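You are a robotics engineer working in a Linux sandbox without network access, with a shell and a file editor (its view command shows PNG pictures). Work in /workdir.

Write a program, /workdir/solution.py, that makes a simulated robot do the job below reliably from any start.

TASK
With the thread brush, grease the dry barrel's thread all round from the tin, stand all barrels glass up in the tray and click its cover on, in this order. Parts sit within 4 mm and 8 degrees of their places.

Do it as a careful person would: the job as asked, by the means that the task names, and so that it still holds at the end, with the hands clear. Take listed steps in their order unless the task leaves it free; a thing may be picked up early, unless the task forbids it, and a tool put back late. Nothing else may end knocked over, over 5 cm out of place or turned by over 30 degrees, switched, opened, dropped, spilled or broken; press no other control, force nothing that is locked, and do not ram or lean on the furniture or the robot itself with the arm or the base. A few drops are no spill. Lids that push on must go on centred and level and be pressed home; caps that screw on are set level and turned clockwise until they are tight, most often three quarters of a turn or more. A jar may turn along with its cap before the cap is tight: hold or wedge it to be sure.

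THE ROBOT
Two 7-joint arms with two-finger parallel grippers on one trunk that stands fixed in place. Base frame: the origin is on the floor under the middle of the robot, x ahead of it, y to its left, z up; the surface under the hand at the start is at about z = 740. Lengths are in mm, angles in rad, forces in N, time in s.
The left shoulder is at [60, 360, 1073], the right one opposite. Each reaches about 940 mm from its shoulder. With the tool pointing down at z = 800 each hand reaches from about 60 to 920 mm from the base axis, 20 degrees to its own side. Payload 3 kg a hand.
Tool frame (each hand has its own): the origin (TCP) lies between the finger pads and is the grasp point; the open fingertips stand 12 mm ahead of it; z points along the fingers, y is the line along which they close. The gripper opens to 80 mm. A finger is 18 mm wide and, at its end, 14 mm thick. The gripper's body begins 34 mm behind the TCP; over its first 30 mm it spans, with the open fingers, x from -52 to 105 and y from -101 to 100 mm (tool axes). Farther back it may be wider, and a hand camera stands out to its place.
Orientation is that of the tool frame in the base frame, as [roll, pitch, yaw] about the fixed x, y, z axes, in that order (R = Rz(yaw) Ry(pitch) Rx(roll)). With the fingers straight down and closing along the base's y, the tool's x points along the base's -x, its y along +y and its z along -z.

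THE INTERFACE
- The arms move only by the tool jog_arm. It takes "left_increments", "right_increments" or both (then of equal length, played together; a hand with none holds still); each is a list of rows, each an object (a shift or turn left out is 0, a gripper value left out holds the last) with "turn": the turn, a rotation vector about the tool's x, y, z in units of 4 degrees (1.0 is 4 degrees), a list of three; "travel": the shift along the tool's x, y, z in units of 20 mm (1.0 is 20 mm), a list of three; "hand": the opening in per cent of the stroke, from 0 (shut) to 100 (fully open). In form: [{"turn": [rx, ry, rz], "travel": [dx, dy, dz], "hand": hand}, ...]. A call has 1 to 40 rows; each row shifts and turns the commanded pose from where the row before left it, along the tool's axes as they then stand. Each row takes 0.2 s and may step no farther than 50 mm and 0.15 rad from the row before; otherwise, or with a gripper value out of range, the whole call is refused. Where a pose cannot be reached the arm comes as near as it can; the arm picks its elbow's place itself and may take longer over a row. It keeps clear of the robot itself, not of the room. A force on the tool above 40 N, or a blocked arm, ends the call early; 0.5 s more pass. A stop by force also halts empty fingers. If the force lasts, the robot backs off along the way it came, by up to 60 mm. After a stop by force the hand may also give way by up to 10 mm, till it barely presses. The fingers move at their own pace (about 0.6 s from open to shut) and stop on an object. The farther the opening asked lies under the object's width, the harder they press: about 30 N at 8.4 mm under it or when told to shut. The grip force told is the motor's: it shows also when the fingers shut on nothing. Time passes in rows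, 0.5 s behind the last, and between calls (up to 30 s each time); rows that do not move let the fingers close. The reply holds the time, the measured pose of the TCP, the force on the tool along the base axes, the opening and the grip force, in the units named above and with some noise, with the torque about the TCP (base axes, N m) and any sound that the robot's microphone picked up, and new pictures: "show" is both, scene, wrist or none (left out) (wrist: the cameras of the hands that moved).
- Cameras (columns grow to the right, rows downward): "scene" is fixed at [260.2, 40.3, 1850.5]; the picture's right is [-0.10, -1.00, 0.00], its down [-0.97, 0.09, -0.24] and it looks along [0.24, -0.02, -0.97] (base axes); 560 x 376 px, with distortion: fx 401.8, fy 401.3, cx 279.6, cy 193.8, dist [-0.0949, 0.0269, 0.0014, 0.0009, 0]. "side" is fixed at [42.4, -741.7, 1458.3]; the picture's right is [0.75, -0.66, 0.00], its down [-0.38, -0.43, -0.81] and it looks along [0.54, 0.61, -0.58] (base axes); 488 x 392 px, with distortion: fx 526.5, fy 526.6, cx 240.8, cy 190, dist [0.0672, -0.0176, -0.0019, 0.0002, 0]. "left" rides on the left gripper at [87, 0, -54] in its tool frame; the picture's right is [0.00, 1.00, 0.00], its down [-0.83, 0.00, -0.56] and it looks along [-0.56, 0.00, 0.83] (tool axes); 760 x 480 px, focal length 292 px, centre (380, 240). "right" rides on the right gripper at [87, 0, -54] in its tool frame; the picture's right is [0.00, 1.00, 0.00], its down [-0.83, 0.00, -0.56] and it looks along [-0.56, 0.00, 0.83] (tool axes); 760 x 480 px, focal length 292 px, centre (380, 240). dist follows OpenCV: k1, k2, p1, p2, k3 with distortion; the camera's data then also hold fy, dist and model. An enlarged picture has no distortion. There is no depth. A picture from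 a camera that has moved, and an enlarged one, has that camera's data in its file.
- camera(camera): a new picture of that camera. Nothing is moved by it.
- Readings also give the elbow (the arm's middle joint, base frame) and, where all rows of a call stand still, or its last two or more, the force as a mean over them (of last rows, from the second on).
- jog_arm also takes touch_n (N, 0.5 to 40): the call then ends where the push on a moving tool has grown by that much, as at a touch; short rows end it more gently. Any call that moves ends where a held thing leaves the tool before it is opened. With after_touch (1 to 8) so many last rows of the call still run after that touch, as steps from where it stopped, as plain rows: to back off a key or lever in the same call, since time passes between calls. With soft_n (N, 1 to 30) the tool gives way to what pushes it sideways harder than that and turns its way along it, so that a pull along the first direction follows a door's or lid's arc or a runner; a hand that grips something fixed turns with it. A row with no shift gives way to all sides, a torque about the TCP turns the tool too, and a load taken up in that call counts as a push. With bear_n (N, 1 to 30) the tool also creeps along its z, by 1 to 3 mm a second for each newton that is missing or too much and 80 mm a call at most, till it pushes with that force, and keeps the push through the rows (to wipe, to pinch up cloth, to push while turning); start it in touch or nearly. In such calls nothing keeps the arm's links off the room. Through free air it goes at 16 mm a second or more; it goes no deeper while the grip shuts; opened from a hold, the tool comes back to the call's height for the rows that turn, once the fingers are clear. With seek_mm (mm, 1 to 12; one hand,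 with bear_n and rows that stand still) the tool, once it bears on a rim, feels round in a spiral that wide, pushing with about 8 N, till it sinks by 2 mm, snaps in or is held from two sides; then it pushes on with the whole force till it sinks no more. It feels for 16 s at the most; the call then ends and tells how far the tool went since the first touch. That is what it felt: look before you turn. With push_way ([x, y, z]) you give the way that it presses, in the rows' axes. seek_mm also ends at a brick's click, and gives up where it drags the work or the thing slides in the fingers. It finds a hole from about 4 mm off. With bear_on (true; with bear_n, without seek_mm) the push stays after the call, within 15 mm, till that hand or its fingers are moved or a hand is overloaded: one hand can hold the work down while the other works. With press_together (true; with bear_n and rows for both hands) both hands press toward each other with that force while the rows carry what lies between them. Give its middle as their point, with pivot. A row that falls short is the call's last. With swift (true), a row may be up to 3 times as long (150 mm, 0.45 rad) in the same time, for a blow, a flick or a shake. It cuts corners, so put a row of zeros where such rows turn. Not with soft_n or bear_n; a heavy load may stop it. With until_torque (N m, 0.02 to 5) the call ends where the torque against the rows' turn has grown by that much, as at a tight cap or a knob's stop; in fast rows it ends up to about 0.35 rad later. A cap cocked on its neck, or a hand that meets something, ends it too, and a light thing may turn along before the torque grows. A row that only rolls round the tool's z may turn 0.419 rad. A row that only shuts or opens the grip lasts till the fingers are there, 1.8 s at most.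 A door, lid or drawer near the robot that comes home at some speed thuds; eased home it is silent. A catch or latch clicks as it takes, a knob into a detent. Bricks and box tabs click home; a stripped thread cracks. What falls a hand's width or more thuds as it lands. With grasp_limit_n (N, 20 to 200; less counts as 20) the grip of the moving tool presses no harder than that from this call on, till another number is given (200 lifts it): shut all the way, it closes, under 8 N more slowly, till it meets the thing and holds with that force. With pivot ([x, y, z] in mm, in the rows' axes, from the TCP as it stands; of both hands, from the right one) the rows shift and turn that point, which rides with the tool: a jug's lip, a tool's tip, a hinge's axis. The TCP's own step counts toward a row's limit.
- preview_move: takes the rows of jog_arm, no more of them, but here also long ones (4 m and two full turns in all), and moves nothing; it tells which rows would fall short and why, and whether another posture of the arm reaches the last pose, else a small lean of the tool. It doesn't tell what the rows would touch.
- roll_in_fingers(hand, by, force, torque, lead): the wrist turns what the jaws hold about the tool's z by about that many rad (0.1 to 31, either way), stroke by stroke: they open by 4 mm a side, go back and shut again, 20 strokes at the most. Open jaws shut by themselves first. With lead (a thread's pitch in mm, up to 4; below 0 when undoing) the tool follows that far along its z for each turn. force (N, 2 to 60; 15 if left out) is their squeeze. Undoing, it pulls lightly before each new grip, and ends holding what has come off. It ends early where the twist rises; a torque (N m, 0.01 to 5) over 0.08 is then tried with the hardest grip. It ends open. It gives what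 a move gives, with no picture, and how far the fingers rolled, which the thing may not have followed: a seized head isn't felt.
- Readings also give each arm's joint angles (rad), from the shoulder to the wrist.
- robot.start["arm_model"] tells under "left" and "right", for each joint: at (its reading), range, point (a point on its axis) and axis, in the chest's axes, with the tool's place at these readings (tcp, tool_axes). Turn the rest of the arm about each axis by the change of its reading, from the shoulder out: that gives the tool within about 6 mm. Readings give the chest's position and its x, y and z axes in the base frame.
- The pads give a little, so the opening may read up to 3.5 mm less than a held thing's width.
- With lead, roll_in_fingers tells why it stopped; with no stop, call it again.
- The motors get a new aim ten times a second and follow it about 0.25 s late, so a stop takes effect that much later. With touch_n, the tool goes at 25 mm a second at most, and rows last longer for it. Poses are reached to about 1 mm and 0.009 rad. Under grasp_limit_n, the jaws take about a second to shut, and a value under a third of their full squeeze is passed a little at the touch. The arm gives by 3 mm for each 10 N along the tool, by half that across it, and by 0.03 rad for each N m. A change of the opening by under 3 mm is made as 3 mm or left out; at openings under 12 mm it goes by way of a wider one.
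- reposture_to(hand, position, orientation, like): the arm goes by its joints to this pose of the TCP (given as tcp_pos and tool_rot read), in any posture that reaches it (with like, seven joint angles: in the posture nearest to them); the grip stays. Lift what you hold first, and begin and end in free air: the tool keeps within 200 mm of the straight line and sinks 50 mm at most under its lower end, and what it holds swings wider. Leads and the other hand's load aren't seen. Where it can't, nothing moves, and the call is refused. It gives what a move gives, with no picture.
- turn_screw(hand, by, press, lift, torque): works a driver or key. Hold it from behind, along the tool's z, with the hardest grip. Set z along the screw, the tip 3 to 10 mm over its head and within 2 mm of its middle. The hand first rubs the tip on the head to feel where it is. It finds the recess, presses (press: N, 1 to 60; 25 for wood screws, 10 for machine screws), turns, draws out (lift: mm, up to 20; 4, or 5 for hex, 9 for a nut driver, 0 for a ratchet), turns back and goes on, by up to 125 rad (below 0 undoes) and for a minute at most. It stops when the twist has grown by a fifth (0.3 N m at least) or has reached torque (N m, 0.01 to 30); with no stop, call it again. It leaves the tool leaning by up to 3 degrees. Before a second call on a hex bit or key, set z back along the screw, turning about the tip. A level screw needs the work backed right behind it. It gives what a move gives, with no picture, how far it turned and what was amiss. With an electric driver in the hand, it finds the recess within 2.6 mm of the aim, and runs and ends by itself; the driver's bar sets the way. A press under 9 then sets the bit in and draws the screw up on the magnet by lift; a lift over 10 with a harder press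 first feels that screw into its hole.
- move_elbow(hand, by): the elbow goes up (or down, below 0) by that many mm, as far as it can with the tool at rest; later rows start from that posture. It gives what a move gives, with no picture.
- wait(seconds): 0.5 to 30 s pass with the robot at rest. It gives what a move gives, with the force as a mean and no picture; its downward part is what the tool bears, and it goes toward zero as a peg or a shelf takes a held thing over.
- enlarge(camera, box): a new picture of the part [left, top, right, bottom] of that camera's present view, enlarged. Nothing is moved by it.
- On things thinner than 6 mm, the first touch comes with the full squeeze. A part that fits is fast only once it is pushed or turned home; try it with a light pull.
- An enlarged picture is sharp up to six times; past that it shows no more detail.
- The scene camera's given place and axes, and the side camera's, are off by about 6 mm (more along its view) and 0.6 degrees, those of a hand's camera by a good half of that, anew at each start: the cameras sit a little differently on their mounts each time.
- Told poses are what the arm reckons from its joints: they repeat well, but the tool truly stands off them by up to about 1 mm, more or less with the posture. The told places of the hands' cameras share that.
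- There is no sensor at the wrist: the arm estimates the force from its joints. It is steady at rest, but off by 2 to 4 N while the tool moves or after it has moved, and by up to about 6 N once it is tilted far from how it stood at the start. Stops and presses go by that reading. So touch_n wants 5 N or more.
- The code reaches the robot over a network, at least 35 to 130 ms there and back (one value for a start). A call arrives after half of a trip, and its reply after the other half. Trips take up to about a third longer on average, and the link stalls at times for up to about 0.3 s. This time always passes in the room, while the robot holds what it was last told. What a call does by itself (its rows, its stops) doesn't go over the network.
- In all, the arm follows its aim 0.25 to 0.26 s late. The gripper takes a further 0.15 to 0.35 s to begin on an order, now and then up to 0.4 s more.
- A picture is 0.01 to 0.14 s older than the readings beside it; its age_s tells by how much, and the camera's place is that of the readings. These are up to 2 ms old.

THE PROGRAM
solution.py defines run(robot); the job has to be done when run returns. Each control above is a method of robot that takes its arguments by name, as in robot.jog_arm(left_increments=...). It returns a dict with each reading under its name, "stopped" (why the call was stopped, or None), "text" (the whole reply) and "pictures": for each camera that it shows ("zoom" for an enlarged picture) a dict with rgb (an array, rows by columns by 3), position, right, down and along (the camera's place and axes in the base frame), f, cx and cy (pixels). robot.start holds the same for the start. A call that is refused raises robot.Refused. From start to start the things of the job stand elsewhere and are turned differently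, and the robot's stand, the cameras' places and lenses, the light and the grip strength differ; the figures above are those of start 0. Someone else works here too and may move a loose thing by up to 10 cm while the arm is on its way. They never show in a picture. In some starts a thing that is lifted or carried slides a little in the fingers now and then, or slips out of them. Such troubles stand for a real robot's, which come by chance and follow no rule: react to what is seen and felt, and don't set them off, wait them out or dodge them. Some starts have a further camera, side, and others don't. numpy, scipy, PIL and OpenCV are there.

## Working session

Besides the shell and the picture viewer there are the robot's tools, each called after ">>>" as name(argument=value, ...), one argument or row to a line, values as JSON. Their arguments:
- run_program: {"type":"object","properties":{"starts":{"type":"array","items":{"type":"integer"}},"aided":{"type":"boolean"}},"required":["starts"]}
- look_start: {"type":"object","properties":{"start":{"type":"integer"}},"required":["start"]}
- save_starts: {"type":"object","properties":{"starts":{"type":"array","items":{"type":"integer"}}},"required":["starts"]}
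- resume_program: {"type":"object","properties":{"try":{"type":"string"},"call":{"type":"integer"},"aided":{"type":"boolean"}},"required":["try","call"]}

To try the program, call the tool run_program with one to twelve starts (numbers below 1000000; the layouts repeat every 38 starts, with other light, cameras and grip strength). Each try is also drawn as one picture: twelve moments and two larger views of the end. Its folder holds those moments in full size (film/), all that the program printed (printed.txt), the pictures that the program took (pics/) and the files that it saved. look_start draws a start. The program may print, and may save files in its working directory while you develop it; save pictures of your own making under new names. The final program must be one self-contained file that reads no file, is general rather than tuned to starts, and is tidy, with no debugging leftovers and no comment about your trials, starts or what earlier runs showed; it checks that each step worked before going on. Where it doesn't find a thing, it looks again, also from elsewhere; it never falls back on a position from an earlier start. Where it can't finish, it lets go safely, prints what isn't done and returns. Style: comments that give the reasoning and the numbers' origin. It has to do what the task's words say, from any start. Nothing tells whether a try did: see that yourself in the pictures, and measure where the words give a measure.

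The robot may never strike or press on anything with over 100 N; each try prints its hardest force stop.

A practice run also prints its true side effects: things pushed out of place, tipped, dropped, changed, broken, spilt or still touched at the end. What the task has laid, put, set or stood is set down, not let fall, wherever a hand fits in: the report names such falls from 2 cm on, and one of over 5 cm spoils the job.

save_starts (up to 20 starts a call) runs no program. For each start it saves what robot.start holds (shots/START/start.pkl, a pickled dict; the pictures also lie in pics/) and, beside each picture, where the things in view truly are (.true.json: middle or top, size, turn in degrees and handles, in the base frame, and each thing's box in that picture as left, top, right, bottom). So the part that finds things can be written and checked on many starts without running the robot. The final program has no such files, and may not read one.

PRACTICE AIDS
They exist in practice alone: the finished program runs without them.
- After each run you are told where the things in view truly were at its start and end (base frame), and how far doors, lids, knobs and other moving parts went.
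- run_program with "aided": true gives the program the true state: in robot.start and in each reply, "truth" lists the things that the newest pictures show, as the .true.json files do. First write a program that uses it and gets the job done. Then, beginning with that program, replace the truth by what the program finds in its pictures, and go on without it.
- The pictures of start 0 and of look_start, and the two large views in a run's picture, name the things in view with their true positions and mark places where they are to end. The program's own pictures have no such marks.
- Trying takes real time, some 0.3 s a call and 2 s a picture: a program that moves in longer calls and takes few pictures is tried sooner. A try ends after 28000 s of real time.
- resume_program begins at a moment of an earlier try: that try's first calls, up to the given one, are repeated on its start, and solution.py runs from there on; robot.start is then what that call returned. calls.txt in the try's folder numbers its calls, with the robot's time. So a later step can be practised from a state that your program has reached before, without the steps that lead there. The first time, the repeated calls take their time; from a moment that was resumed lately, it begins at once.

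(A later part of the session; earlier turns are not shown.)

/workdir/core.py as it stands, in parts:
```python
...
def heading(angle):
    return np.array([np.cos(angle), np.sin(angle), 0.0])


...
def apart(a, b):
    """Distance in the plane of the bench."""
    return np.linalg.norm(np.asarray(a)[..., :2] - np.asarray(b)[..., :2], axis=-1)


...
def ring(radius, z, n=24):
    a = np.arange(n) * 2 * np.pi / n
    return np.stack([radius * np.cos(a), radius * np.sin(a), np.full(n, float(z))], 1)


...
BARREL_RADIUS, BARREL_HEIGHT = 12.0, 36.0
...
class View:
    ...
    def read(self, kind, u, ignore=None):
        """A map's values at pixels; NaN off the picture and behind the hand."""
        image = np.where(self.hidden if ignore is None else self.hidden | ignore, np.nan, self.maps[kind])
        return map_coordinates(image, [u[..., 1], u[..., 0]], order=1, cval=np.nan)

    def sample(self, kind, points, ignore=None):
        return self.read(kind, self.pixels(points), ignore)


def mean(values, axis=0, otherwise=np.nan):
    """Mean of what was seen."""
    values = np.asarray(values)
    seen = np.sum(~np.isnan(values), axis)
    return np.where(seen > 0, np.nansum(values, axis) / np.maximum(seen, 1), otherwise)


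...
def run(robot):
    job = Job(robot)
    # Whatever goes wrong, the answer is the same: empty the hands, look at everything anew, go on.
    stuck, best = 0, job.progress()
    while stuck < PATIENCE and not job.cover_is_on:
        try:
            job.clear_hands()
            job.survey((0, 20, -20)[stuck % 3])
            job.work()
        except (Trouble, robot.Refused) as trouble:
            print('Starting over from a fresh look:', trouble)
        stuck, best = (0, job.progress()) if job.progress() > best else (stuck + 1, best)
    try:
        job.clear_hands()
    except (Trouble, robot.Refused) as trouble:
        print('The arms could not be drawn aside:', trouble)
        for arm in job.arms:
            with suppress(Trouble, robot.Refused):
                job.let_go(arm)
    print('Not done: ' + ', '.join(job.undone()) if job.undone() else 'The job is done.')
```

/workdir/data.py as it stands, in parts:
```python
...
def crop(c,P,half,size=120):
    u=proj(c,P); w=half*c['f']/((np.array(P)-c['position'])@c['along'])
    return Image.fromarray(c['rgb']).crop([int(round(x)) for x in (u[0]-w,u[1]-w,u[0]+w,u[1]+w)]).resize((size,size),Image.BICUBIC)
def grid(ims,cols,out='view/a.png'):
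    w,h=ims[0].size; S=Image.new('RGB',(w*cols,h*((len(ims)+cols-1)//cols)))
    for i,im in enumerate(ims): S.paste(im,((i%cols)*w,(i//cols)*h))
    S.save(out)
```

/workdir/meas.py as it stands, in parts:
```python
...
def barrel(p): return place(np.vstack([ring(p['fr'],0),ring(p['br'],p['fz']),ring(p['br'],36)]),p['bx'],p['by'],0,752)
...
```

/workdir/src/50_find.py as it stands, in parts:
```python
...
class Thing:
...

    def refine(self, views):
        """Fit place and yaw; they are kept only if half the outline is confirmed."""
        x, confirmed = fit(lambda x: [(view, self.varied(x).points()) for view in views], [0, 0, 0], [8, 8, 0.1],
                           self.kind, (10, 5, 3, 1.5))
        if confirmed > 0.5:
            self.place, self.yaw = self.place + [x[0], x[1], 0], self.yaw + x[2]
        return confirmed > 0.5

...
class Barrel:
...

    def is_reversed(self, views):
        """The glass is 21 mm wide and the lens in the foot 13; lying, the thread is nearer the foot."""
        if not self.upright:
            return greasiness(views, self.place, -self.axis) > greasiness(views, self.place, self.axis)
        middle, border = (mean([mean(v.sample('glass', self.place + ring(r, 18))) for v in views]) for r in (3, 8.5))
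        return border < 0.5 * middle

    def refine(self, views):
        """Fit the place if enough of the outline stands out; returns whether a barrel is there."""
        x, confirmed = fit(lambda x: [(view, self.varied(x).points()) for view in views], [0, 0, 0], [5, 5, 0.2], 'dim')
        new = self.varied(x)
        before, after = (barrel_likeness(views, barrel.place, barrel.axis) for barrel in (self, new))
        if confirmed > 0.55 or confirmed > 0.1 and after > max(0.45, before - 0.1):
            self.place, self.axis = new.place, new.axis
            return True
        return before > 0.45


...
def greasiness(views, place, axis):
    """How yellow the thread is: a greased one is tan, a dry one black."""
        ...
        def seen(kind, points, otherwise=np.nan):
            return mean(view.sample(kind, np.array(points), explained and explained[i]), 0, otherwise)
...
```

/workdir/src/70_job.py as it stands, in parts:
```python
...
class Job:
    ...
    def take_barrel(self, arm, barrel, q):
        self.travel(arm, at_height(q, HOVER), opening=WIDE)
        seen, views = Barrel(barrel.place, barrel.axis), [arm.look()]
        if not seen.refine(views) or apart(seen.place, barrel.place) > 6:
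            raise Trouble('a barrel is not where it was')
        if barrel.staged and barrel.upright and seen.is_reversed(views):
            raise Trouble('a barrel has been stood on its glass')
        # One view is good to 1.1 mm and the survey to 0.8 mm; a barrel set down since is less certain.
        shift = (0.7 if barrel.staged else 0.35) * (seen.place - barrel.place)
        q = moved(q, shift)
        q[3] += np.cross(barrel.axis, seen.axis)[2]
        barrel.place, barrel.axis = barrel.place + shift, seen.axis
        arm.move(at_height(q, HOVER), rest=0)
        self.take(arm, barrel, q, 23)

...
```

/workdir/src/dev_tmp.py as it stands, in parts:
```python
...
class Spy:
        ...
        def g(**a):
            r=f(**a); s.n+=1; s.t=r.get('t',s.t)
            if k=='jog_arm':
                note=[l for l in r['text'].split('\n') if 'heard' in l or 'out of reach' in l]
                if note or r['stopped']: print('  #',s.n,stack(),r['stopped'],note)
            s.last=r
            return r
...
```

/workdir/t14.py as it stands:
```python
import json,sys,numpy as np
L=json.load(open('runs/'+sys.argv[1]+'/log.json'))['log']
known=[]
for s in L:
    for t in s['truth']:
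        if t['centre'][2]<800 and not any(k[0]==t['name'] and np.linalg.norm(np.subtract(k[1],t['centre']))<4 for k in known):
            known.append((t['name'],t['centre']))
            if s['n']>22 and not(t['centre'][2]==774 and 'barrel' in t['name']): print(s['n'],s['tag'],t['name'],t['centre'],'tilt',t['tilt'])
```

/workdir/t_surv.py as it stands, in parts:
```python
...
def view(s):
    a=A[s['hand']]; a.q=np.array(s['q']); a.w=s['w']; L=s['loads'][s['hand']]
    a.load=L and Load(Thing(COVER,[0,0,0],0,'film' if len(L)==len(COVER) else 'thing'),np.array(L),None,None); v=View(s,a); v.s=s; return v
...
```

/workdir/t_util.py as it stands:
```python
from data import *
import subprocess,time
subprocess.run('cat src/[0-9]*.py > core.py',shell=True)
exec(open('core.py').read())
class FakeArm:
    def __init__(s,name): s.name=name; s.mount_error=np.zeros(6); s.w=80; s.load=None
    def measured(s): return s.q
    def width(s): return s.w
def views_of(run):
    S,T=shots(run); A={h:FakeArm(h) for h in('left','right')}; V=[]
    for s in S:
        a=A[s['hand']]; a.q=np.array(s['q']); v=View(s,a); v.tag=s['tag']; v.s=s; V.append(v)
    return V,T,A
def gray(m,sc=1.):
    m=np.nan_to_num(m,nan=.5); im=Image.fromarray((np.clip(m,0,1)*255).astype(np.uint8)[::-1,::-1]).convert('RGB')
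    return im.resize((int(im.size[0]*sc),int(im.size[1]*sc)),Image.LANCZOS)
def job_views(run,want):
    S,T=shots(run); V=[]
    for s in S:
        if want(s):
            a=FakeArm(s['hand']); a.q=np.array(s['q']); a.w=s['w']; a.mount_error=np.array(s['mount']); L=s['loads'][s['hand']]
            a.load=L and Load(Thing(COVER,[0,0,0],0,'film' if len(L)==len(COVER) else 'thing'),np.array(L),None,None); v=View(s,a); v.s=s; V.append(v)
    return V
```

View /workdir/view/a.png

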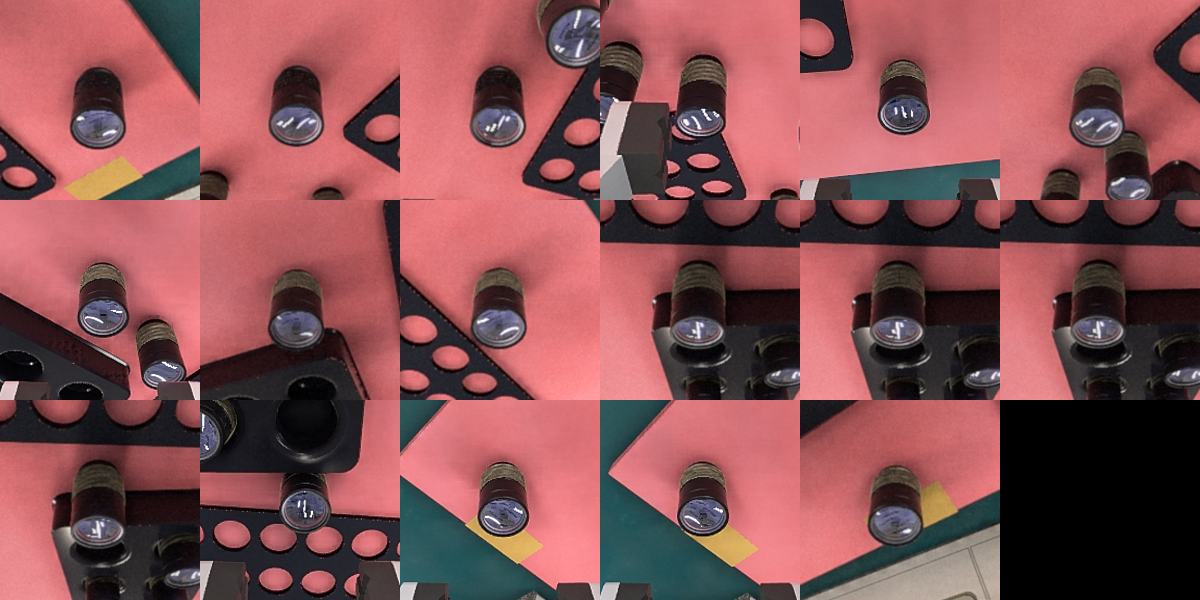

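```bash
cd /workdir && cat > t16.py <<'EOF'
from t_util import *
import sys
R=[]
for run in sorted(r for p in sys.argv[1:] for r in glob.glob(f'runs/{p}_*')):
  for v in job_views(run,lambda s:s['tag'].endswith('take_barrel')):
    T=[t for t in v.s['truth'] if 'barrel' in t['name']]; t=min(T,key=lambda t:apart(t['centre'],v.q))
    if t['tilt']>5: continue
    f=lambda p:(lambda g:g[0]-g[1])([mean(v.sample('glass',p+ring(r,18)),0,0.) for r in (8,13.5)])
    c=np.array(t['centre'])
    R.append([f(c)]+[max(f(c+d*heading(a)) for a in np.arange(6)*1.05) for d in (3,6,9)]+[min(f(c+2*heading(a)) for a in np.arange(6)*1.05)])
    if run.endswith('045_start78') and 380<v.s['n']<480: print(np.round(R[-1],2))
R=np.array(R); print(len(R)); print(np.percentile(R,[0,2,10,50,90,100],axis=0))
EOF
python3 t16.py 045 031 041
```

```text
[0.72 0.55 0.26 0.2  0.44]
[0.67 0.6  0.28 0.23 0.48]
[0.68 0.6  0.31 0.23 0.5 ]
[0.76 0.56 0.26 0.16 0.51]
161
[[0.32 0.5  0.2  0.06 0.08]
 [0.46 0.56 0.25 0.09 0.24]
 [0.6  0.61 0.27 0.17 0.32]
 [0.76 0.74 0.34 0.24 0.5 ]
 [0.92 0.88 0.47 0.32 0.66]
 [0.99 0.95 0.71 0.44 0.81]]
```

```bash
cd /workdir && python3 - <<'EOF'
p='src/50_find.py'; s=open(p).read()
old=s[s.index("    def is_reversed(self, views):"):s.index("    def refine(self, views):\n        \"\"\"Fit the place if")]
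new='''    def glass_at(self, views, radius):
        return mean([mean(view.sample('glass', self.place + ring(radius, BARREL_HEIGHT / 2))) for view in views])

    def is_reversed(self, views):
        """The glass is 21 mm wide and the lens in the foot 13; lying, the thread is nearer the foot."""
        if self.upright:
            return self.glass_at(views, 8.5) < 0.5 * self.glass_at(views, 3)
        return greasiness(views, self.place, -self.axis) > greasiness(views, self.place, self.axis)

'''
s=s.replace(old,new)
s=s.replace("""        return before > 0.45
""","""        # Before the black tray it has no outline at all, and only its glass shows that it is there.
        return before > 0.45 or self.upright and self.glass_at(views, 8) - self.glass_at(views, 13.5) > 0.4
""")
open(p,'w').write(s)
p='src/70_job.py'; s=open(p).read()
s=s.replace("""        if not seen.refine(views) or apart(seen.place, barrel.place) > 6:
            raise""","""        if not seen.refine(views) or apart(seen.place, barrel.place) > 6:
            arm.missed.append(q)  # if it is there after all, another side will show it better
            raise""")
open(p,'w').write(s)
EOF
./mk.sh dev_log.py
```

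```text
(no output)
```

>>> run_program(
  starts=[79,83,84,86,87,88,89,94,95,97,99,100],
  aided=true,
)

```text
start 79: the program ran to its end; ended at 644 s after 320 calls; force stops 0; side effects: none; picture: runs/046_start79/film.png
truly, at the start (base frame, mm): thread brush middle [470.0, -195.0, 774.0], turned 90.0 degrees; dry barrel middle [483.0, 95.0, 770.0], turned -93.0 degrees; small blister tray middle [672.0, -175.0, 763.0], turned -84.0 degrees; finished barrel middle [554.0, -52.0, 770.0], turned -15.0 degrees; finished barrel middle [480.0, -52.0, 770.0], turned 106.0 degrees; finished barrel middle [519.0, -150.0, 770.0], turned 170.0 degrees; finished barrel middle [660.0, -20.0, 770.0], turned 137.0 degrees; finished barrel middle [428.0, -131.0, 770.0], turned -91.0 degrees; finished barrel middle [569.0, -105.0, 770.0], turned -1.0 degrees; finished barrel middle [702.0, 168.0, 770.0], turned -26.0 degrees; small clear cover middle [577.0, -460.0, 762.0], turned -161.0 degrees; grease tin middle [554.0, -241.0, 762.0], turned -104.0 degrees; lot hole plate middle [625.0, 65.0, 754.0], turned -94.0 degrees; tray leaflet middle [905.0, -14.0, 873.0], turned -87.0 degrees
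truly, at the end (base frame, mm): thread brush middle [471.0, -195.0, 774.0], turned 89.0 degrees; finished barrel middle [701.0, -250.0, 774.0], turned -137.0 degrees; small blister tray middle [671.0, -185.0, 763.0], turned -85.0 degrees; finished barrel middle [643.0, -119.0, 774.0], turned -39.0 degrees; finished barrel middle [697.0, -205.0, 774.0], turned 105.0 degrees; finished barrel middle [648.0, -164.0, 774.0], turned 126.0 degrees; finished barrel middle [690.0, -161.0, 774.0], turned -31.0 degrees; finished barrel middle [652.0, -210.0, 774.0], turned -13.0 degrees; finished barrel middle [657.0, -255.0, 774.0], turned 64.0 degrees; dry barrel middle [688.0, -115.0, 774.0], turned -98.0 degrees; small clear cover middle [671.0, -185.0, 790.0], turned -85.0 degrees; grease tin middle [554.0, -241.0, 762.0], turned -104.0 degrees

start 83: the program ran to its end; ended at 881 s after 441 calls; force stops 0; side effects: none; picture: runs/046_start83/film.png
truly, at the start (base frame, mm): thread brush middle [470.0, -145.0, 774.0], turned 90.0 degrees; dry barrel middle [673.0, 225.0, 770.0], turned -99.0 degrees; small blister tray middle [647.0, -102.0, 763.0], turned -94.0 degrees; finished barrel middle [688.0, 31.0, 770.0], turned -7.0 degrees; finished barrel middle [737.0, -64.0, 770.0], turned 127.0 degrees; finished barrel middle [558.0, -81.0, 770.0], turned 2.0 degrees; finished barrel middle [505.0, 197.0, 770.0], turned -107.0 degrees; finished barrel middle [536.0, -29.0, 770.0], turned 105.0 degrees; finished barrel middle [489.0, 24.0, 770.0], turned 4.0 degrees; finished barrel middle [564.0, 236.0, 770.0], turned -157.0 degrees; small clear cover middle [539.0, -446.0, 762.0], turned 144.0 degrees; grease tin middle [539.0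, -235.0, 762.0], turned -77.0 degrees; lot hole plate middle [595.0, 127.0, 754.0], turned -95.0 degrees; tray leaflet middle [891.0, -68.0, 873.0], turned -91.0 degrees
truly, at the end (base frame, mm): thread brush middle [469.0, -146.0, 774.0], turned 90.0 degrees; finished barrel middle [665.0, -168.0, 774.0], turned 27.0 degrees; small blister tray middle [646.0, -101.0, 763.0], turned -93.0 degrees; finished barrel middle [624.0, -123.0, 774.0], turned 3.0 degrees; finished barrel middle [620.0, -165.0, 774.0], turned 160.0 degrees; finished barrel middle [629.0, -32.0, 774.0], turned -159.0 degrees; finished barrel middle [667.0, -125.0, 774.0], turned 91.0 degrees; finished barrel middle [669.0, -81.0, 774.0], turned -14.0 degrees; finished barrel middle [624.0, -78.0, 774.0], turned 165.0 degrees; dry barrel middle [673.0, -36.0, 774.0], turned -120.0 degrees; small clear cover middle [646.0, -101.0, 790.0], turned -93.0 degrees; grease tin middle [539.0, -235.0, 762.0], turned -77.0 degrees

start 84: the program ran to its end; ended at 565 s after 287 calls; force stops 0; side effects: none; picture: runs/046_start84/film.png
truly, at the start (base frame, mm): thread brush middle [470.0, -45.0, 774.0], turned 90.0 degrees; dry barrel middle [662.0, 128.0, 770.0], turned -121.0 degrees; small blister tray middle [658.0, -4.0, 763.0], turned 84.0 degrees; finished barrel middle [516.0, -6.0, 770.0], turned 148.0 degrees; finished barrel middle [563.0, 101.0, 770.0], turned -108.0 degrees; finished barrel middle [651.0, 276.0, 770.0], turned 105.0 degrees; finished barrel middle [571.0, 305.0, 770.0], turned 146.0 degrees; finished barrel middle [466.0, 144.0, 770.0], turned 90.0 degrees; finished barrel middle [647.0, 324.0, 770.0], turned -147.0 degrees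; finished barrel middle [463.0, 208.0, 770.0], turned -128.0 degrees; small clear cover middle [647.0, -329.0, 762.0], turned -172.0 degrees; grease tin middle [547.0, -72.0, 762.0], turned -95.0 degrees; lot hole plate middle [625.0, 215.0, 754.0], turned -94.0 degrees
truly, at the end (base frame, mm): thread brush middle [471.0, -45.0, 774.0], turned 90.0 degrees; finished barrel middle [642.0, 67.0, 774.0], turned -148.0 degrees; small blister tray middle [657.0, -2.0, 763.0], turned 84.0 degrees; finished barrel middle [673.0, -73.0, 774.0], turned 107.0 degrees; finished barrel middle [637.0, 22.0, 774.0], turned -155.0 degrees; finished barrel middle [628.0, -67.0, 774.0], turned 91.0 degrees; finished barrel middle [633.0, -22.0, 774.0], turned 133.0 degrees; finished barrel middle [687.0, 63.0, 774.0], turned 73.0 degrees; finished barrel middle [677.0, -27.0, 774.0], turned -154.0 degrees; dry barrel middle [683.0, 18.0, 774.0], turned -107.0 degrees; small clear cover middle [657.0, -2.0, 790.0], turned -96.0 degrees; lot hole plate middle [625.0, 215.0, 754.0], turned -94.0 degrees

start 86: the program ran to its end; ended at 561 s after 288 calls; force stops 0; side effects: none; picture: runs/046_start86/film.png
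truly, at the start (base frame, mm): thread brush middle [520.0, -95.0, 774.0], turned 90.0 degrees; dry barrel middle [592.0, -30.0, 770.0], turned 131.0 degrees; small blister tray middle [695.0, -20.0, 763.0], turned -90.0 degrees; finished barrel middle [497.0, 124.0, 770.0], turned 22.0 degrees; finished barrel middle [802.0, 97.0, 770.0], turned 122.0 degrees; finished barrel middle [771.0, -156.0, 770.0], turned -119.0 degrees; finished barrel middle [779.0, 40.0, 770.0], turned 85.0 degrees; finished barrel middle [476.0, 68.0, 770.0], turned 104.0 degrees; finished barrel middle [784.0, -103.0, 770.0], turned 46.0 degrees; finished barrel middle [678.0, -176.0, 770.0], turned 166.0 degrees; small clear cover middle [664.0, -353.0, 762.0], turned -162.0 degrees; lot hole plate middle [675.0, 165.0, 754.0], turned -94.0 degrees; grease tin middle [592.0, -190.0, 762.0], turned -84.0 degrees
truly, at the end (base frame, mm): thread brush middle [520.0, -96.0, 774.0], turned 90.0 degrees; finished barrel middle [718.0, -87.0, 774.0], turned 180.0 degrees; small blister tray middle [694.0, -19.0, 763.0], turned -90.0 degrees; finished barrel middle [718.0, 48.0, 774.0], turned 6.0 degrees; finished barrel middle [672.0, -87.0, 774.0], turned 105.0 degrees; finished barrel middle [672.0, 3.0, 774.0], turned -134.0 degrees; finished barrel middle [672.0, -43.0, 774.0], turned 61.0 degrees; finished barrel middle [717.0, -43.0, 774.0], turned 84.0 degrees; finished barrel middle [673.0, 48.0, 774.0], turned 60.0 degrees; dry barrel middle [717.0, 3.0, 774.0], turned 138.0 degrees; small clear cover middle [694.0, -19.0, 790.0], turned -90.0 degrees; grease tin middle [592.0, -190.0, 762.0], turned -84.0 degrees

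start 87: the program ran to its end; ended at 894 s after 439 calls; force stops 0; side effects: none; picture: runs/046_start87/film.png
truly, at the start (base frame, mm): thread brush middle [470.0, -95.0, 774.0], turned 90.0 degrees; dry barrel middle [565.0, 51.0, 770.0], turned -100.0 degrees; small blister tray middle [630.0, -56.0, 763.0], turned 176.0 degrees; finished barrel middle [643.0, 271.0, 770.0], turned -79.0 degrees; finished barrel middle [568.0, 261.0, 770.0], turned -127.0 degrees; finished barrel middle [457.0, 58.0, 770.0], turned -104.0 degrees; finished barrel middle [689.0, 46.0, 770.0], turned 130.0 degrees; finished barrel middle [448.0, 151.0, 770.0], turned 39.0 degrees; finished barrel middle [735.0, 255.0, 770.0], turned 166.0 degrees; finished barrel middle [699.0, -163.0, 770.0], turned 61.0 degrees; small clear cover middle [769.0, -366.0, 762.0], turned 99.0 degrees; grease tin middle [605.0, -193.0, 762.0], turned -93.0 degrees; lot hole plate middle [625.0, 165.0, 754.0], turned -94.0 degrees
truly, at the end (base frame, mm): thread brush middle [469.0, -96.0, 774.0], turned 90.0 degrees; finished barrel middle [561.0, -75.0, 774.0], turned 157.0 degrees; small blister tray middle [631.0, -57.0, 763.0], turned 176.0 degrees; finished barrel middle [610.0, -33.0, 774.0], turned -77.0 degrees; finished barrel middle [652.0, -83.0, 774.0], turned -125.0 degrees; finished barrel middle [653.0, -36.0, 774.0], turned -152.0 degrees; finished barrel middle [607.0, -79.0, 774.0], turned 109.0 degrees; finished barrel middle [697.0, -82.0, 774.0], turned 10.0 degrees; finished barrel middle [564.0, -31.0, 774.0], turned 39.0 degrees; dry barrel middle [698.0, -40.0, 774.0], turned -96.0 degrees; small clear cover middle [631.0, -57.0,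 790.0], turned -4.0 degrees; grease tin middle [605.0, -193.0, 762.0], turned -93.0 degrees

start 88: the program ran to its end; ended at 623 s after 322 calls; force stops 0; side effects: none; picture: runs/046_start88/film.png
truly, at the start (base frame, mm): thread brush middle [420.0, -145.0, 774.0], turned 90.0 degrees; dry barrel middle [687.0, 26.0, 770.0], turned 25.0 degrees; small blister tray middle [568.0, -136.0, 763.0], turned -174.0 degrees; finished barrel middle [423.0, 207.0, 770.0], turned -117.0 degrees; finished barrel middle [526.0, -22.0, 770.0], turned 140.0 degrees; finished barrel middle [654.0, 220.0, 770.0], turned -104.0 degrees; finished barrel middle [394.0, 115.0, 770.0], turned -119.0 degrees; finished barrel middle [628.0, -22.0, 770.0], turned 144.0 degrees; finished barrel middle [412.0, 63.0, 770.0], turned 47.0 degrees; finished barrel middle [401.0, 13.0, 770.0], turned 92.0 degrees; small clear cover middle [690.0, -416.0, 762.0], turned 31.0 degrees; grease tin middle [517.0, -245.0, 762.0], turned -89.0 degrees; lot hole plate middle [575.0, 115.0, 754.0], turned -94.0 degrees
truly, at the end (base frame, mm): thread brush middle [419.0, -147.0, 774.0], turned 90.0 degrees; finished barrel middle [503.0, -166.0, 774.0], turned -96.0 degrees; small blister tray middle [568.0, -136.0, 763.0], turned -174.0 degrees; finished barrel middle [544.0, -116.0, 774.0], turned -171.0 degrees; finished barrel middle [548.0, -161.0, 774.0], turned 170.0 degrees; finished barrel middle [639.0, -150.0, 774.0], turned -140.0 degrees; finished barrel middle [499.0, -121.0, 774.0], turned -177.0 degrees; finished barrel middle [594.0, -155.0, 774.0], turned 18.0 degrees; finished barrel middle [589.0, -111.0, 774.0], turned 47.0 degrees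; dry barrel middle [633.0, -108.0, 774.0], turned -10.0 degrees; small clear cover middle [568.0, -136.0, 790.0], turned 6.0 degrees; grease tin middle [517.0, -245.0, 762.0], turned -89.0 degrees

start 89: the program ran to its end; ended at 579 s after 287 calls; force stops 0; side effects: none; picture: runs/046_start89/film.png
truly, at the start (base frame, mm): thread brush middle [420.0, -145.0, 774.0], turned 90.0 degrees; dry barrel middle [365.0, -140.0, 770.0], turned 4.0 degrees; small blister tray middle [560.0, -86.0, 763.0], turned -92.0 degrees; finished barrel middle [608.0, 188.0, 770.0], turned 62.0 degrees; finished barrel middle [675.0, -164.0, 770.0], turned 110.0 degrees; finished barrel middle [398.0, 206.0, 770.0], turned -63.0 degrees; finished barrel middle [474.0, -12.0, 770.0], turned 47.0 degrees; finished barrel middle [401.0, 27.0, 770.0], turned -86.0 degrees; finished barrel middle [430.0, 89.0, 770.0], turned 67.0 degrees; finished barrel middle [639.0, -222.0, 770.0], turned 178.0 degrees; small clear cover middle [563.0, -421.0, 762.0], turned 177.0 degrees; grease tin middle [482.0, -250.0, 762.0], turned -91.0 degrees; lot hole plate middle [544.0, 91.0, 754.0], turned -95.0 degrees; tray leaflet middle [857.0, -26.0, 873.0], turned -86.0 degrees
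truly, at the end (base frame, mm): thread brush middle [421.0, -146.0, 774.0], turned 90.0 degrees; finished barrel middle [581.0, -155.0, 774.0], turned -9.0 degrees; small blister tray middle [561.0, -87.0, 763.0], turned -92.0 degrees; finished barrel middle [538.0, -64.0, 774.0], turned 60.0 degrees; finished barrel middle [537.0, -154.0, 774.0], turned 107.0 degrees; finished barrel middle [585.0, -64.0, 774.0], turned -91.0 degrees; finished barrel middle [540.0, -19.0, 774.0], turned -43.0 degrees; finished barrel middle [582.0, -109.0, 774.0], turned 43.0 degrees; finished barrel middle [538.0, -109.0, 774.0], turned 178.0 degrees; dry barrel middle [585.0, -20.0, 774.0], turned -40.0 degrees; small clear cover middle [561.0, -87.0, 790.0], turned -92.0 degrees; grease tin middle [482.0, -250.0, 762.0], turned -91.0 degrees

start 94: the program ran to its end; ended at 690 s after 340 calls; force stops 0; side effects: none; picture: runs/046_start94/film.png
truly, at the start (base frame, mm): thread brush middle [570.0, -245.0, 774.0], turned 90.0 degrees; dry barrel middle [668.0, -127.0, 770.0], turned -71.0 degrees; small blister tray middle [758.0, -252.0, 763.0], turned 90.0 degrees; finished barrel middle [852.0, -157.0, 770.0], turned 57.0 degrees; finished barrel middle [774.0, -100.0, 770.0], turned -159.0 degrees; finished barrel middle [855.0, 112.0, 770.0], turned -27.0 degrees; finished barrel middle [672.0, 115.0, 770.0], turned 10.0 degrees; finished barrel middle [824.0, -78.0, 770.0], turned -95.0 degrees; finished barrel middle [587.0, -22.0, 770.0], turned 5.0 degrees; finished barrel middle [756.0, 120.0, 770.0], turned -134.0 degrees; small clear cover middle [802.0, -552.0, 762.0], turned 141.0 degrees; grease tin middle [647.0, -316.0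, 762.0], turned -80.0 degrees
truly, at the end (base frame, mm): thread brush middle [571.0, -242.0, 774.0], turned 90.0 degrees; finished barrel middle [733.0, -181.0, 774.0], turned -180.0 degrees; small blister tray middle [756.0, -250.0, 763.0], turned 91.0 degrees; finished barrel middle [733.0, -226.0, 774.0], turned 173.0 degrees; finished barrel middle [735.0, -316.0, 774.0], turned -135.0 degrees; finished barrel middle [779.0, -271.0, 774.0], turned 2.0 degrees; finished barrel middle [733.0, -272.0, 774.0], turned -159.0 degrees; finished barrel middle [778.0, -226.0, 774.0], turned -2.0 degrees; finished barrel middle [780.0, -316.0, 774.0], turned -127.0 degrees; dry barrel middle [779.0, -180.0, 774.0], turned -90.0 degrees; small clear cover middle [756.0, -250.0, 790.0], turned -89.0 degrees; grease tin middle [647.0, -316.0, 762.0], turned -80.0 degrees

start 95: the program ran to its end; ended at 939 s after 458 calls; force stops 0; side effects: none; picture: runs/046_start95/film.png
truly, at the start (base frame, mm): thread brush middle [520.0, -195.0, 774.0], turned 90.0 degrees; dry barrel middle [545.0, 46.0, 770.0], turned -79.0 degrees; small blister tray middle [686.0, -136.0, 763.0], turned 9.0 degrees; finished barrel middle [621.0, 192.0, 770.0], turned 149.0 degrees; finished barrel middle [576.0, -26.0, 770.0], turned -30.0 degrees; finished barrel middle [723.0, -31.0, 770.0], turned -87.0 degrees; finished barrel middle [723.0, 189.0, 770.0], turned 9.0 degrees; finished barrel middle [506.0, -57.0, 770.0], turned 3.0 degrees; finished barrel middle [800.0, 157.0, 770.0], turned 36.0 degrees; finished barrel middle [637.0, -32.0, 770.0], turned -126.0 degrees; small clear cover middle [702.0, -517.0, 762.0], turned -79.0 degrees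; lot hole plate middle [653.0, 85.0, 754.0], turned -80.0 degrees; grease tin middle [659.0, -253.0, 762.0], turned -81.0 degrees
truly, at the end (base frame, mm): thread brush middle [521.0, -197.0, 774.0], turned 91.0 degrees; finished barrel middle [751.0, -109.0, 774.0], turned -18.0 degrees; small blister tray middle [687.0, -142.0, 763.0], turned 8.0 degrees; finished barrel middle [706.0, -117.0, 774.0], turned 118.0 degrees; finished barrel middle [756.0, -155.0, 774.0], turned -11.0 degrees; finished barrel middle [617.0, -129.0, 774.0], turned -107.0 degrees; finished barrel middle [668.0, -168.0, 774.0], turned 27.0 degrees; finished barrel middle [623.0, -175.0, 774.0], turned 45.0 degrees; finished barrel middle [712.0, -161.0, 774.0], turned -131.0 degrees; dry barrel middle [661.0, -123.0, 774.0], turned -81.0 degrees; small clear cover middle [687.0, -142.0, 790.0], turned -171.0 degrees; grease tin middle [659.0, -253.0, 762.0], turned -81.0 degrees

start 97: the program ran to its end; ended at 626 s after 309 calls; force stops 0; side effects: none; picture: runs/046_start97/film.png
truly, at the start (base frame, mm): thread brush middle [520.0, -95.0, 774.0], turned 90.0 degrees; dry barrel middle [612.0, -54.0, 770.0], turned -19.0 degrees; small blister tray middle [722.0, -47.0, 763.0], turned -93.0 degrees; finished barrel middle [722.0, 78.0, 770.0], turned 47.0 degrees; finished barrel middle [624.0, 23.0, 770.0], turned -123.0 degrees; finished barrel middle [523.0, 250.0, 770.0], turned 142.0 degrees; finished barrel middle [653.0, 271.0, 770.0], turned 57.0 degrees; finished barrel middle [525.0, 96.0, 770.0], turned -118.0 degrees; finished barrel middle [584.0, -110.0, 770.0], turned 65.0 degrees; finished barrel middle [525.0, 145.0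, 770.0], turned -127.0 degrees; small clear cover middle [685.0, -346.0, 762.0], turned 15.0 degrees; lot hole plate middle [675.0, 165.0, 754.0], turned -94.0 degrees; grease tin middle [690.0, -199.0, 762.0], turned -88.0 degrees; tray leaflet middle [953.0, -4.0, 873.0], turned -85.0 degrees
truly, at the end (base frame, mm): thread brush middle [521.0, -92.0, 773.0], turned 90.0 degrees; finished barrel middle [743.0, -116.0, 774.0], turned 74.0 degrees; small blister tray middle [723.0, -47.0, 763.0], turned -92.0 degrees; finished barrel middle [697.0, -113.0, 774.0], turned 85.0 degrees; finished barrel middle [702.0, -23.0, 774.0], turned -108.0 degrees; finished barrel middle [704.0, 22.0, 774.0], turned 70.0 degrees; finished barrel middle [700.0, -69.0, 774.0], turned 47.0 degrees; finished barrel middle [744.0, -71.0, 774.0], turned -140.0 degrees; finished barrel middle [747.0, -24.0, 774.0], turned -149.0 degrees; dry barrel middle [748.0, 20.0, 774.0], turned -7.0 degrees; small clear cover middle [723.0, -47.0, 790.0], turned 88.0 degrees

start 99: the program ran to its end; ended at 923 s after 443 calls; force stops 0; side effects: none; picture: runs/046_start99/film.png
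truly, at the start (base frame, mm): thread brush middle [470.0, -95.0, 774.0], turned 90.0 degrees; dry barrel middle [477.0, 269.0, 770.0], turned 47.0 degrees; small blister tray middle [680.0, -123.0, 763.0], turned -66.0 degrees; finished barrel middle [705.0, 279.0, 770.0], turned 168.0 degrees; finished barrel middle [406.0, 25.0, 770.0], turned -87.0 degrees; finished barrel middle [412.0, -108.0, 770.0], turned -159.0 degrees; finished barrel middle [563.0, -40.0, 770.0], turned 162.0 degrees; finished barrel middle [475.0, 198.0, 770.0], turned 31.0 degrees; finished barrel middle [646.0, 24.0, 770.0], turned -23.0 degrees; finished barrel middle [628.0, 262.0, 770.0], turned -172.0 degrees; small clear cover middle [566.0, -388.0, 762.0], turned -114.0 degrees; lot hole plate middle [625.0, 165.0, 754.0], turned -94.0 degrees; grease tin middle [542.0, -176.0, 762.0], turned -101.0 degrees
truly, at the end (base frame, mm): thread brush middle [471.0, -93.0, 774.0], turned 90.0 degrees; finished barrel middle [729.0, -176.0, 774.0], turned -120.0 degrees; small blister tray middle [681.0, -123.0, 763.0], turned -66.0 degrees; finished barrel middle [672.0, -153.0, 774.0], turned -158.0 degrees; finished barrel middle [693.0, -93.0, 774.0], turned 174.0 degrees; finished barrel middle [688.0, -194.0, 774.0], turned -171.0 degrees; finished barrel middle [711.0, -135.0, 774.0], turned 33.0 degrees; finished barrel middle [652.0, -111.0, 774.0], turned -18.0 degrees; finished barrel middle [634.0, -69.0, 774.0], turned -139.0 degrees; dry barrel middle [676.0, -51.0, 774.0], turned 25.0 degrees; small clear cover middle [681.0, -123.0, 790.0], turned -66.0 degrees; grease tin middle [542.0, -176.0, 762.0], turned -101.0 degrees

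start 100: the program ran to its end; ended at 891 s after 410 calls; force stops 0; side effects: none; picture: runs/046_start100/film.png
truly, at the start (base frame, mm): thread brush middle [570.0, -195.0, 774.0], turned 90.0 degrees; dry barrel middle [611.0, -34.0, 770.0], turned -80.0 degrees; small blister tray middle [776.0, -196.0, 763.0], turned -100.0 degrees; finished barrel middle [672.0, -48.0, 770.0], turned -117.0 degrees; finished barrel middle [746.0, 160.0, 770.0], turned 87.0 degrees; finished barrel middle [608.0, -88.0, 770.0], turned 171.0 degrees; finished barrel middle [548.0, 32.0, 770.0], turned -94.0 degrees; finished barrel middle [663.0, 161.0, 770.0], turned 98.0 degrees; finished barrel middle [830.0, 67.0, 770.0], turned -44.0 degrees; finished barrel middle [798.0, 171.0, 770.0], turned -96.0 degrees; small clear cover middle [769.0, -470.0, 762.0], turned -26.0 degrees; grease tin middle [651.0, -181.0, 762.0], turned -90.0 degrees; lot hole plate middle [716.0, 63.0, 754.0], turned -95.0 degrees
truly, at the end (base frame, mm): thread brush middle [571.0, -195.0, 774.0], turned 90.0 degrees; finished barrel middle [796.0, -268.0, 774.0], turned -129.0 degrees; small blister tray middle [785.0, -197.0, 763.0], turned -100.0 degrees; finished barrel middle [760.0, -216.0, 774.0], turned 174.0 degrees; finished barrel middle [803.0, -224.0, 774.0], turned 177.0 degrees; finished barrel middle [820.0, -134.0, 774.0], turned -153.0 degrees; finished barrel middle [775.0, -127.0, 774.0], turned 45.0 degrees; finished barrel middle [751.0, -260.0, 774.0], turned -117.0 degrees; finished barrel middle [767.0, -172.0, 774.0], turned -87.0 degrees; dry barrel middle [811.0, -179.0, 774.0], turned 129.0 degrees; small clear cover middle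 [785.0, -197.0, 790.0], turned 81.0 degrees
```

```bash
cd /workdir; python3 rep.py 046 | sed 's/Starting over from a fresh look/>>/; s/; the commanded pose.*//' | grep -v "^>>: the .* arm did not get there (stopped in row.*left the tool" | cut -c1-190
```

```text
== 046_start79 cream [0.6, 0.82, 0.83, 0.8, 0.8] coat [0.88] tuft 0.79 low 1.2 -0.2 12.8 *1.2 -0.1 0.0 0.1 12.8 *-0.1 -0.1 -0.2 -0.5
    ['touch -0.4 [ 0.3 -0.2  0.3]', 'pressed True [ 0.7 -0.4 -0.8] [-3.5  1.   1.4]'] inplace 1.0 1.3
  # 167 seat_next>deliver stopped in row 5 (right hand): it sank and bears again, or is held from two sides[]
>>: the tray has been moved
  # 246 seat_next>deliver stopped in row 5 (right hand): it sank and bears again, or is held from two sides[]
   held 311 small cle [ 0.6  0.6 -9.5] tilt 1
The job is done.
== 046_start83 cream [0.62, 0.81, 0.83, 0.83, 0.8, 0.81, 0.81, 0.81, 0.82, 0.81] coat [-0.04, 0.86] tuft 0.74 low 0.6 0.2 1.8 0.1 0.4 0.3 0.1 0.3 -0.5 -0.1 -0.8
    ['touch 0.1 [0.2 0.  1. ]', 'pressed True [0.7 0.4 0. ] [-0.2  1.2  2.2]'] inplace 1.0 1.4
>>: the thread is not greased all round
   held 433 small cle [ 0.6 -0.  -9.7] tilt 0
The job is done.
== 046_start84 cream [0.6, 0.82, 0.81, 0.82, 0.8] coat [0.9] tuft 0.82 low 1.5 0.0 -1.1 0.1 -0.1 -0.2 0.1 0.4 -0.4
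    ['touch -0.1 [ 0.4 -0.3  0.8]', 'pressed True [ 0.8  0.2 -0.1] [1.9 0.6 0.9]'] inplace 1.0 6.6
   held 278 small cle [-1.4  0.2 -9.7] tilt 0
The job is done.
== 046_start86 cream [0.58, 0.8, 0.79, 0.81, 0.8] coat [0.85] tuft 0.79 low 2.6 0.9 -0.2 0.0 0.5 0.1 -0.1 -0.3 0.5
    ['touch -0.2 [-0.2  0.6  0.6]', 'pressed True [ 0.6  0.5 -0.4] [ 2.5 -0.8  2.5]'] inplace 1.0 0.9
   held 279 small cle [ 0.6  0.2 -9.7] tilt 0
The job is done.
== 046_start87 cream [0.59, 0.79, 0.77, 0.8, 0.8, 0.8, 0.81, 0.8, 0.79, 0.79] coat [-0.42, 0.89] tuft 0.75 low 0.9 5.5 -0.1 3.6 0.0 -0.1 2.8 -0.4 0.4 0.3 -0.5
    ['touch -0.3 [0.2 0.8 0.5]', 'pressed True [ 1.2  0.7 -0.6] [-0.6 -0.6  2.2]'] inplace 1.0 2.0
   held 49 dry barre [0.9 0.2 3.1] tilt 0
   held 51 dry barre [1.2 0.3 3.2] tilt 0
   held 64 thread br [ 1.  -0.4  3.7] tilt 25
   held 70 dry barre [0.5 1.  5.2] tilt 1
   held 72 dry barre [1.5 0.  5.5] tilt 0
   held 86 thread br [ 2.7 -0.3  5.3] tilt 27
   held 92 dry barre [ 1.4 -0.3  5. ] tilt 0
   held 94 dry barre [0.5 0.  5.5] tilt 0
   held 107 thread br [ 2.7 -0.7  5.3] tilt 27
   held 113 dry barre [0.9 1.  5.5] tilt 0
   held 115 dry barre [1.1 0.1 5. ] tilt 0
>>: the thread is not greased all round
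   held 261 dry barre [ 0.8 -0.5  3.1] tilt 0
   held 295 dry barre [-0.3 -0.6  3.9] tilt 0
   held 430 small cle [-0.8 -0.5 -9.2] tilt 0
The job is done.
== 046_start88 cream [0.56, 0.8, 0.78, 0.8, 0.78] coat [0.86] tuft 0.84 low 1.7 0.3 -0.7 0.5 -0.2 -0.2 0.3 -0.3 0.7
    ['touch -0.1 [ 0.4 -0.3  0.8]', 'pressed True [ 0.4  0.1 -0.1] [ 2.3 -0.4  4.2]'] inplace 1.0 1.6
>>: the cover has been moved
   held 313 small cle [ 0.4  0.2 -9. ] tilt 0
The job is done.
== 046_start89 cream [0.6, 0.81, 0.81, 0.8, 0.78] coat [0.89] tuft 0.84 low 1.5 0.1 -0.6 0.4 -0.2 -0.6 -0.6 0.5 -0.3
    ['touch -0.4 [ 0.8 -0.4  0.3]', 'pressed True [ 1.2 -0.  -0.8] [-4.  -0.7  1.4]'] inplace 1.0 1.3
   held 279 small cle [ 1.6  0.4 -9.6] tilt 0
The job is done.
== 046_start94 cream [0.58, 0.8, 0.8, 0.79, 0.81] coat [0.89] tuft 0.78 low 2.1 0.5 0.2 -0.1 -0.3 -0.2 0.5 -0.9 12.5 *-0.3 0.7 -0.3
    ['touch -0.1 [ 0.6 -0.3  0.8]', 'pressed True [ 1.  -0.3 -0.7] [ 0.5 -0.4  3.2]'] inplace 1.0 2.4
>>: a barrel is not where it was
  # 278 seat_next>deliver stopped in row 5 (right hand): it sank and bears again, or is held from two sides[]
   held 332 small cle [-1.3  0.6 -9.9] tilt 0
The job is done.
== 046_start95 cream [0.61, 0.58, 0.82, 0.82, 0.81, 0.82, 0.81, 0.81, 0.82, 0.82, 0.82] coat [-0.21, 0.82] tuft 0.78 low 0.4 2.9 1.7 3.0 -0.6 1.1 0.5 -0.1 0.1 1.5 -0.1
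    ['touch 3.2 [ 0.5 -0.3  3.2]', 'seek False [-0.8 -6.   3.3]', 'pressed True [-1.7 -5.8  0.3] [0.3 0.5 3.3]'] inplace 1.0 1.2
   held 97 thread br [-4.1 -0.8  1.2] tilt 22
   held 119 thread br [-3.7  0.2  2.4] tilt 22
>>: the thread is not greased all round
   held 444 small cle [-1.1 -0.9 -7. ] tilt 0
  # 446 close_tray>lay_cover_on stopped in row 11 (right hand): changed by as much as was asked[]
  # 449 close_tray>regrip_cover stopped in row 3 (right hand): changed by as much as was asked[]
The job is done.
== 046_start97 cream [0.59, 0.82, 0.8, 0.8, 0.81] coat [0.89] tuft 0.8 low 1.8 -0.5 0.0 -0.6 -0.2 -0.4 0.0 -0.5 0.2
    ['touch -0.1 [0.2 0.4 0.7]', 'pressed True [ 1.3  0.8 -0.4] [-0.7 -0.6  4.2]'] inplace 1.0 0.7
>>: a barrel is not where it was
   held 300 small cle [ 0.9  0.6 -9.3] tilt 0
The job is done.
== 046_start99 cream [0.59, 0.8, 0.8, 0.8, 0.8, 0.79, 0.81, 0.8, 0.8, 0.8] coat [0.77, 0.79] tuft 0.78 low 2.6 -0.2 1.4 12.8 *0.0 0.1 0.8 -0.4 0.1 -0.2 -0.4 1.0
    ['touch -0.0 [0.4 0.  0.8]', 'pressed True [ 1.1  0.5 -0.4] [-0.5  0.   3. ]'] inplace 1.0 1.5
>>: the thread is not greased all round
  # 298 grease>deliver stopped in row 5 (left hand): it sank and bears again, or is held from two sides[]
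   held 434 small cle [ 2.8  0.2 -9.2] tilt 0
The job is done.
== 046_start100 cream [0.6, 0.81, 0.8, 0.82, 0.82] coat [0.93] tuft 0.77 low -0.3 1.7 0.6 0.2 -0.2 0.1 0.0 0.2 -0.9 -0.3 0.5
    ['touch 6.4 [-0.1  1.2  6.4]', 'seek False [6.4 0.7 5.9]', 'pressed True [ 6.6 -2.7  0.9] [0.2 0.  1.5]'] inplace 1.0 1.5
  # 40 grease>measure_brush>roll_to stopped in row 11 (left hand): the held thing left the tool[]
>>: a barrel is not where it was
  # 321 seat_next>take_barrel>take stopped in row 5 (left hand): the held thing left the tool[]
   held 397 small cle [ 0.9  0.2 -4.3] tilt 0
  # 399 close_tray>lay_cover_on stopped in row 9 (right hand): changed by as much as was asked[]
  # 402 close_tray>regrip_cover stopped in row 3 (right hand): changed by as much as was asked[]
The job is done.
```

```bash
cd /workdir && grep -h "regrip \[" runs/046*/out.txt runs/040*/out.txt; for s in 83 95; do grep "tuft\|contact" runs/046_start$s/out.txt | head -14 | tr -s ' \n' ' '; echo; done; cat > t17.py <<'EOF'
import glob,sys,json
from data import *
ims=[]
for r in sorted(glob.glob(f'runs/{sys.argv[1]}_*'),key=lambda d:int(d.split('start')[1])):
    fs=sorted(glob.glob(r+'/pics/*_zoom.png'),key=lambda f:int(f.split('/')[-1].split('_')[0]))
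    sets=[fs[-5:]] if len(sys.argv)<3 else [fs[:5]] if r.split('start')[1] in sys.argv[2:] else []
    for S in sets:
        if len(S)<5: print(r,'only',len(S)); continue
        im=Image.fromarray(np.hstack([np.array(Image.open(f).convert('RGB').crop((260,60,500,330)).rotate(180).resize((120,135),Image.LANCZOS)) for f in S]))
        from PIL import ImageDraw; ImageDraw.Draw(im).text((2,2),r.split('start')[1],fill=(255,255,0)); ims.append(im)
grid(ims,2,'view/a.png' if len(sys.argv)<3 else 'view/b.png')
EOF
python3 t17.py 046; python3 t17.py 046 83 87 95 99
```

```text
   regrip [ 5.5 -2.5  2.3]
   regrip [-2.7 -5.7  1.5]
 tuft [-0.8 1. -0.1 -0.4] 0.78 tuft [-0.3 0.5 0.6 0.5] 0.74 contact -1 11.7 3.3 0.1 contact -1 11.0 3.4 0.0 tuft [ 0.6 0.4 0.8 -0.7] 0.74 contact 1 11.2 3.4 -1.0 contact 1 8.8 2.9 1.7 tuft [ 0.4 -0.5 1.3 2.6] 0.76 contact -1 9.5 3.5 -1.9 contact -1 9.0 2.7 -0.4 tuft [ 1.7 0.8 -1. -1.2] 0.76 contact 1 10.0 3.6 1.3 contact 1 11.0 2.8 2.7 tuft [ 1. -0.9 -1.2 1.3] 0.74 
 tuft [ 1.8 0.1 -1.4 -1.9] 0.81 tuft [ 0.1 0.5 0. -0.2] 0.82 tuft [-0.3 0.1 3. 1.3] 0.78 contact -1 11.0 2.7 0.2 contact -1 11.2 3.1 1.8 tuft [ 1.3 -0.7 0.6 1.4] 0.8 contact 1 9.0 2.9 -1.4 contact 1 9.0 2.5 0.9 tuft [ 1. 0.5 -2.3 -0.3] 0.8 contact -1 9.8 3.3 -0.7 contact -1 11.8 2.8 0.1 tuft [ 0.7 -0.5 -1.4 0.3] 0.79 contact 1 11.0 2.7 -0.7 contact 1 11.0 2.8 -0.3 grep: runs/040*/out.txt: No such file or directory
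```

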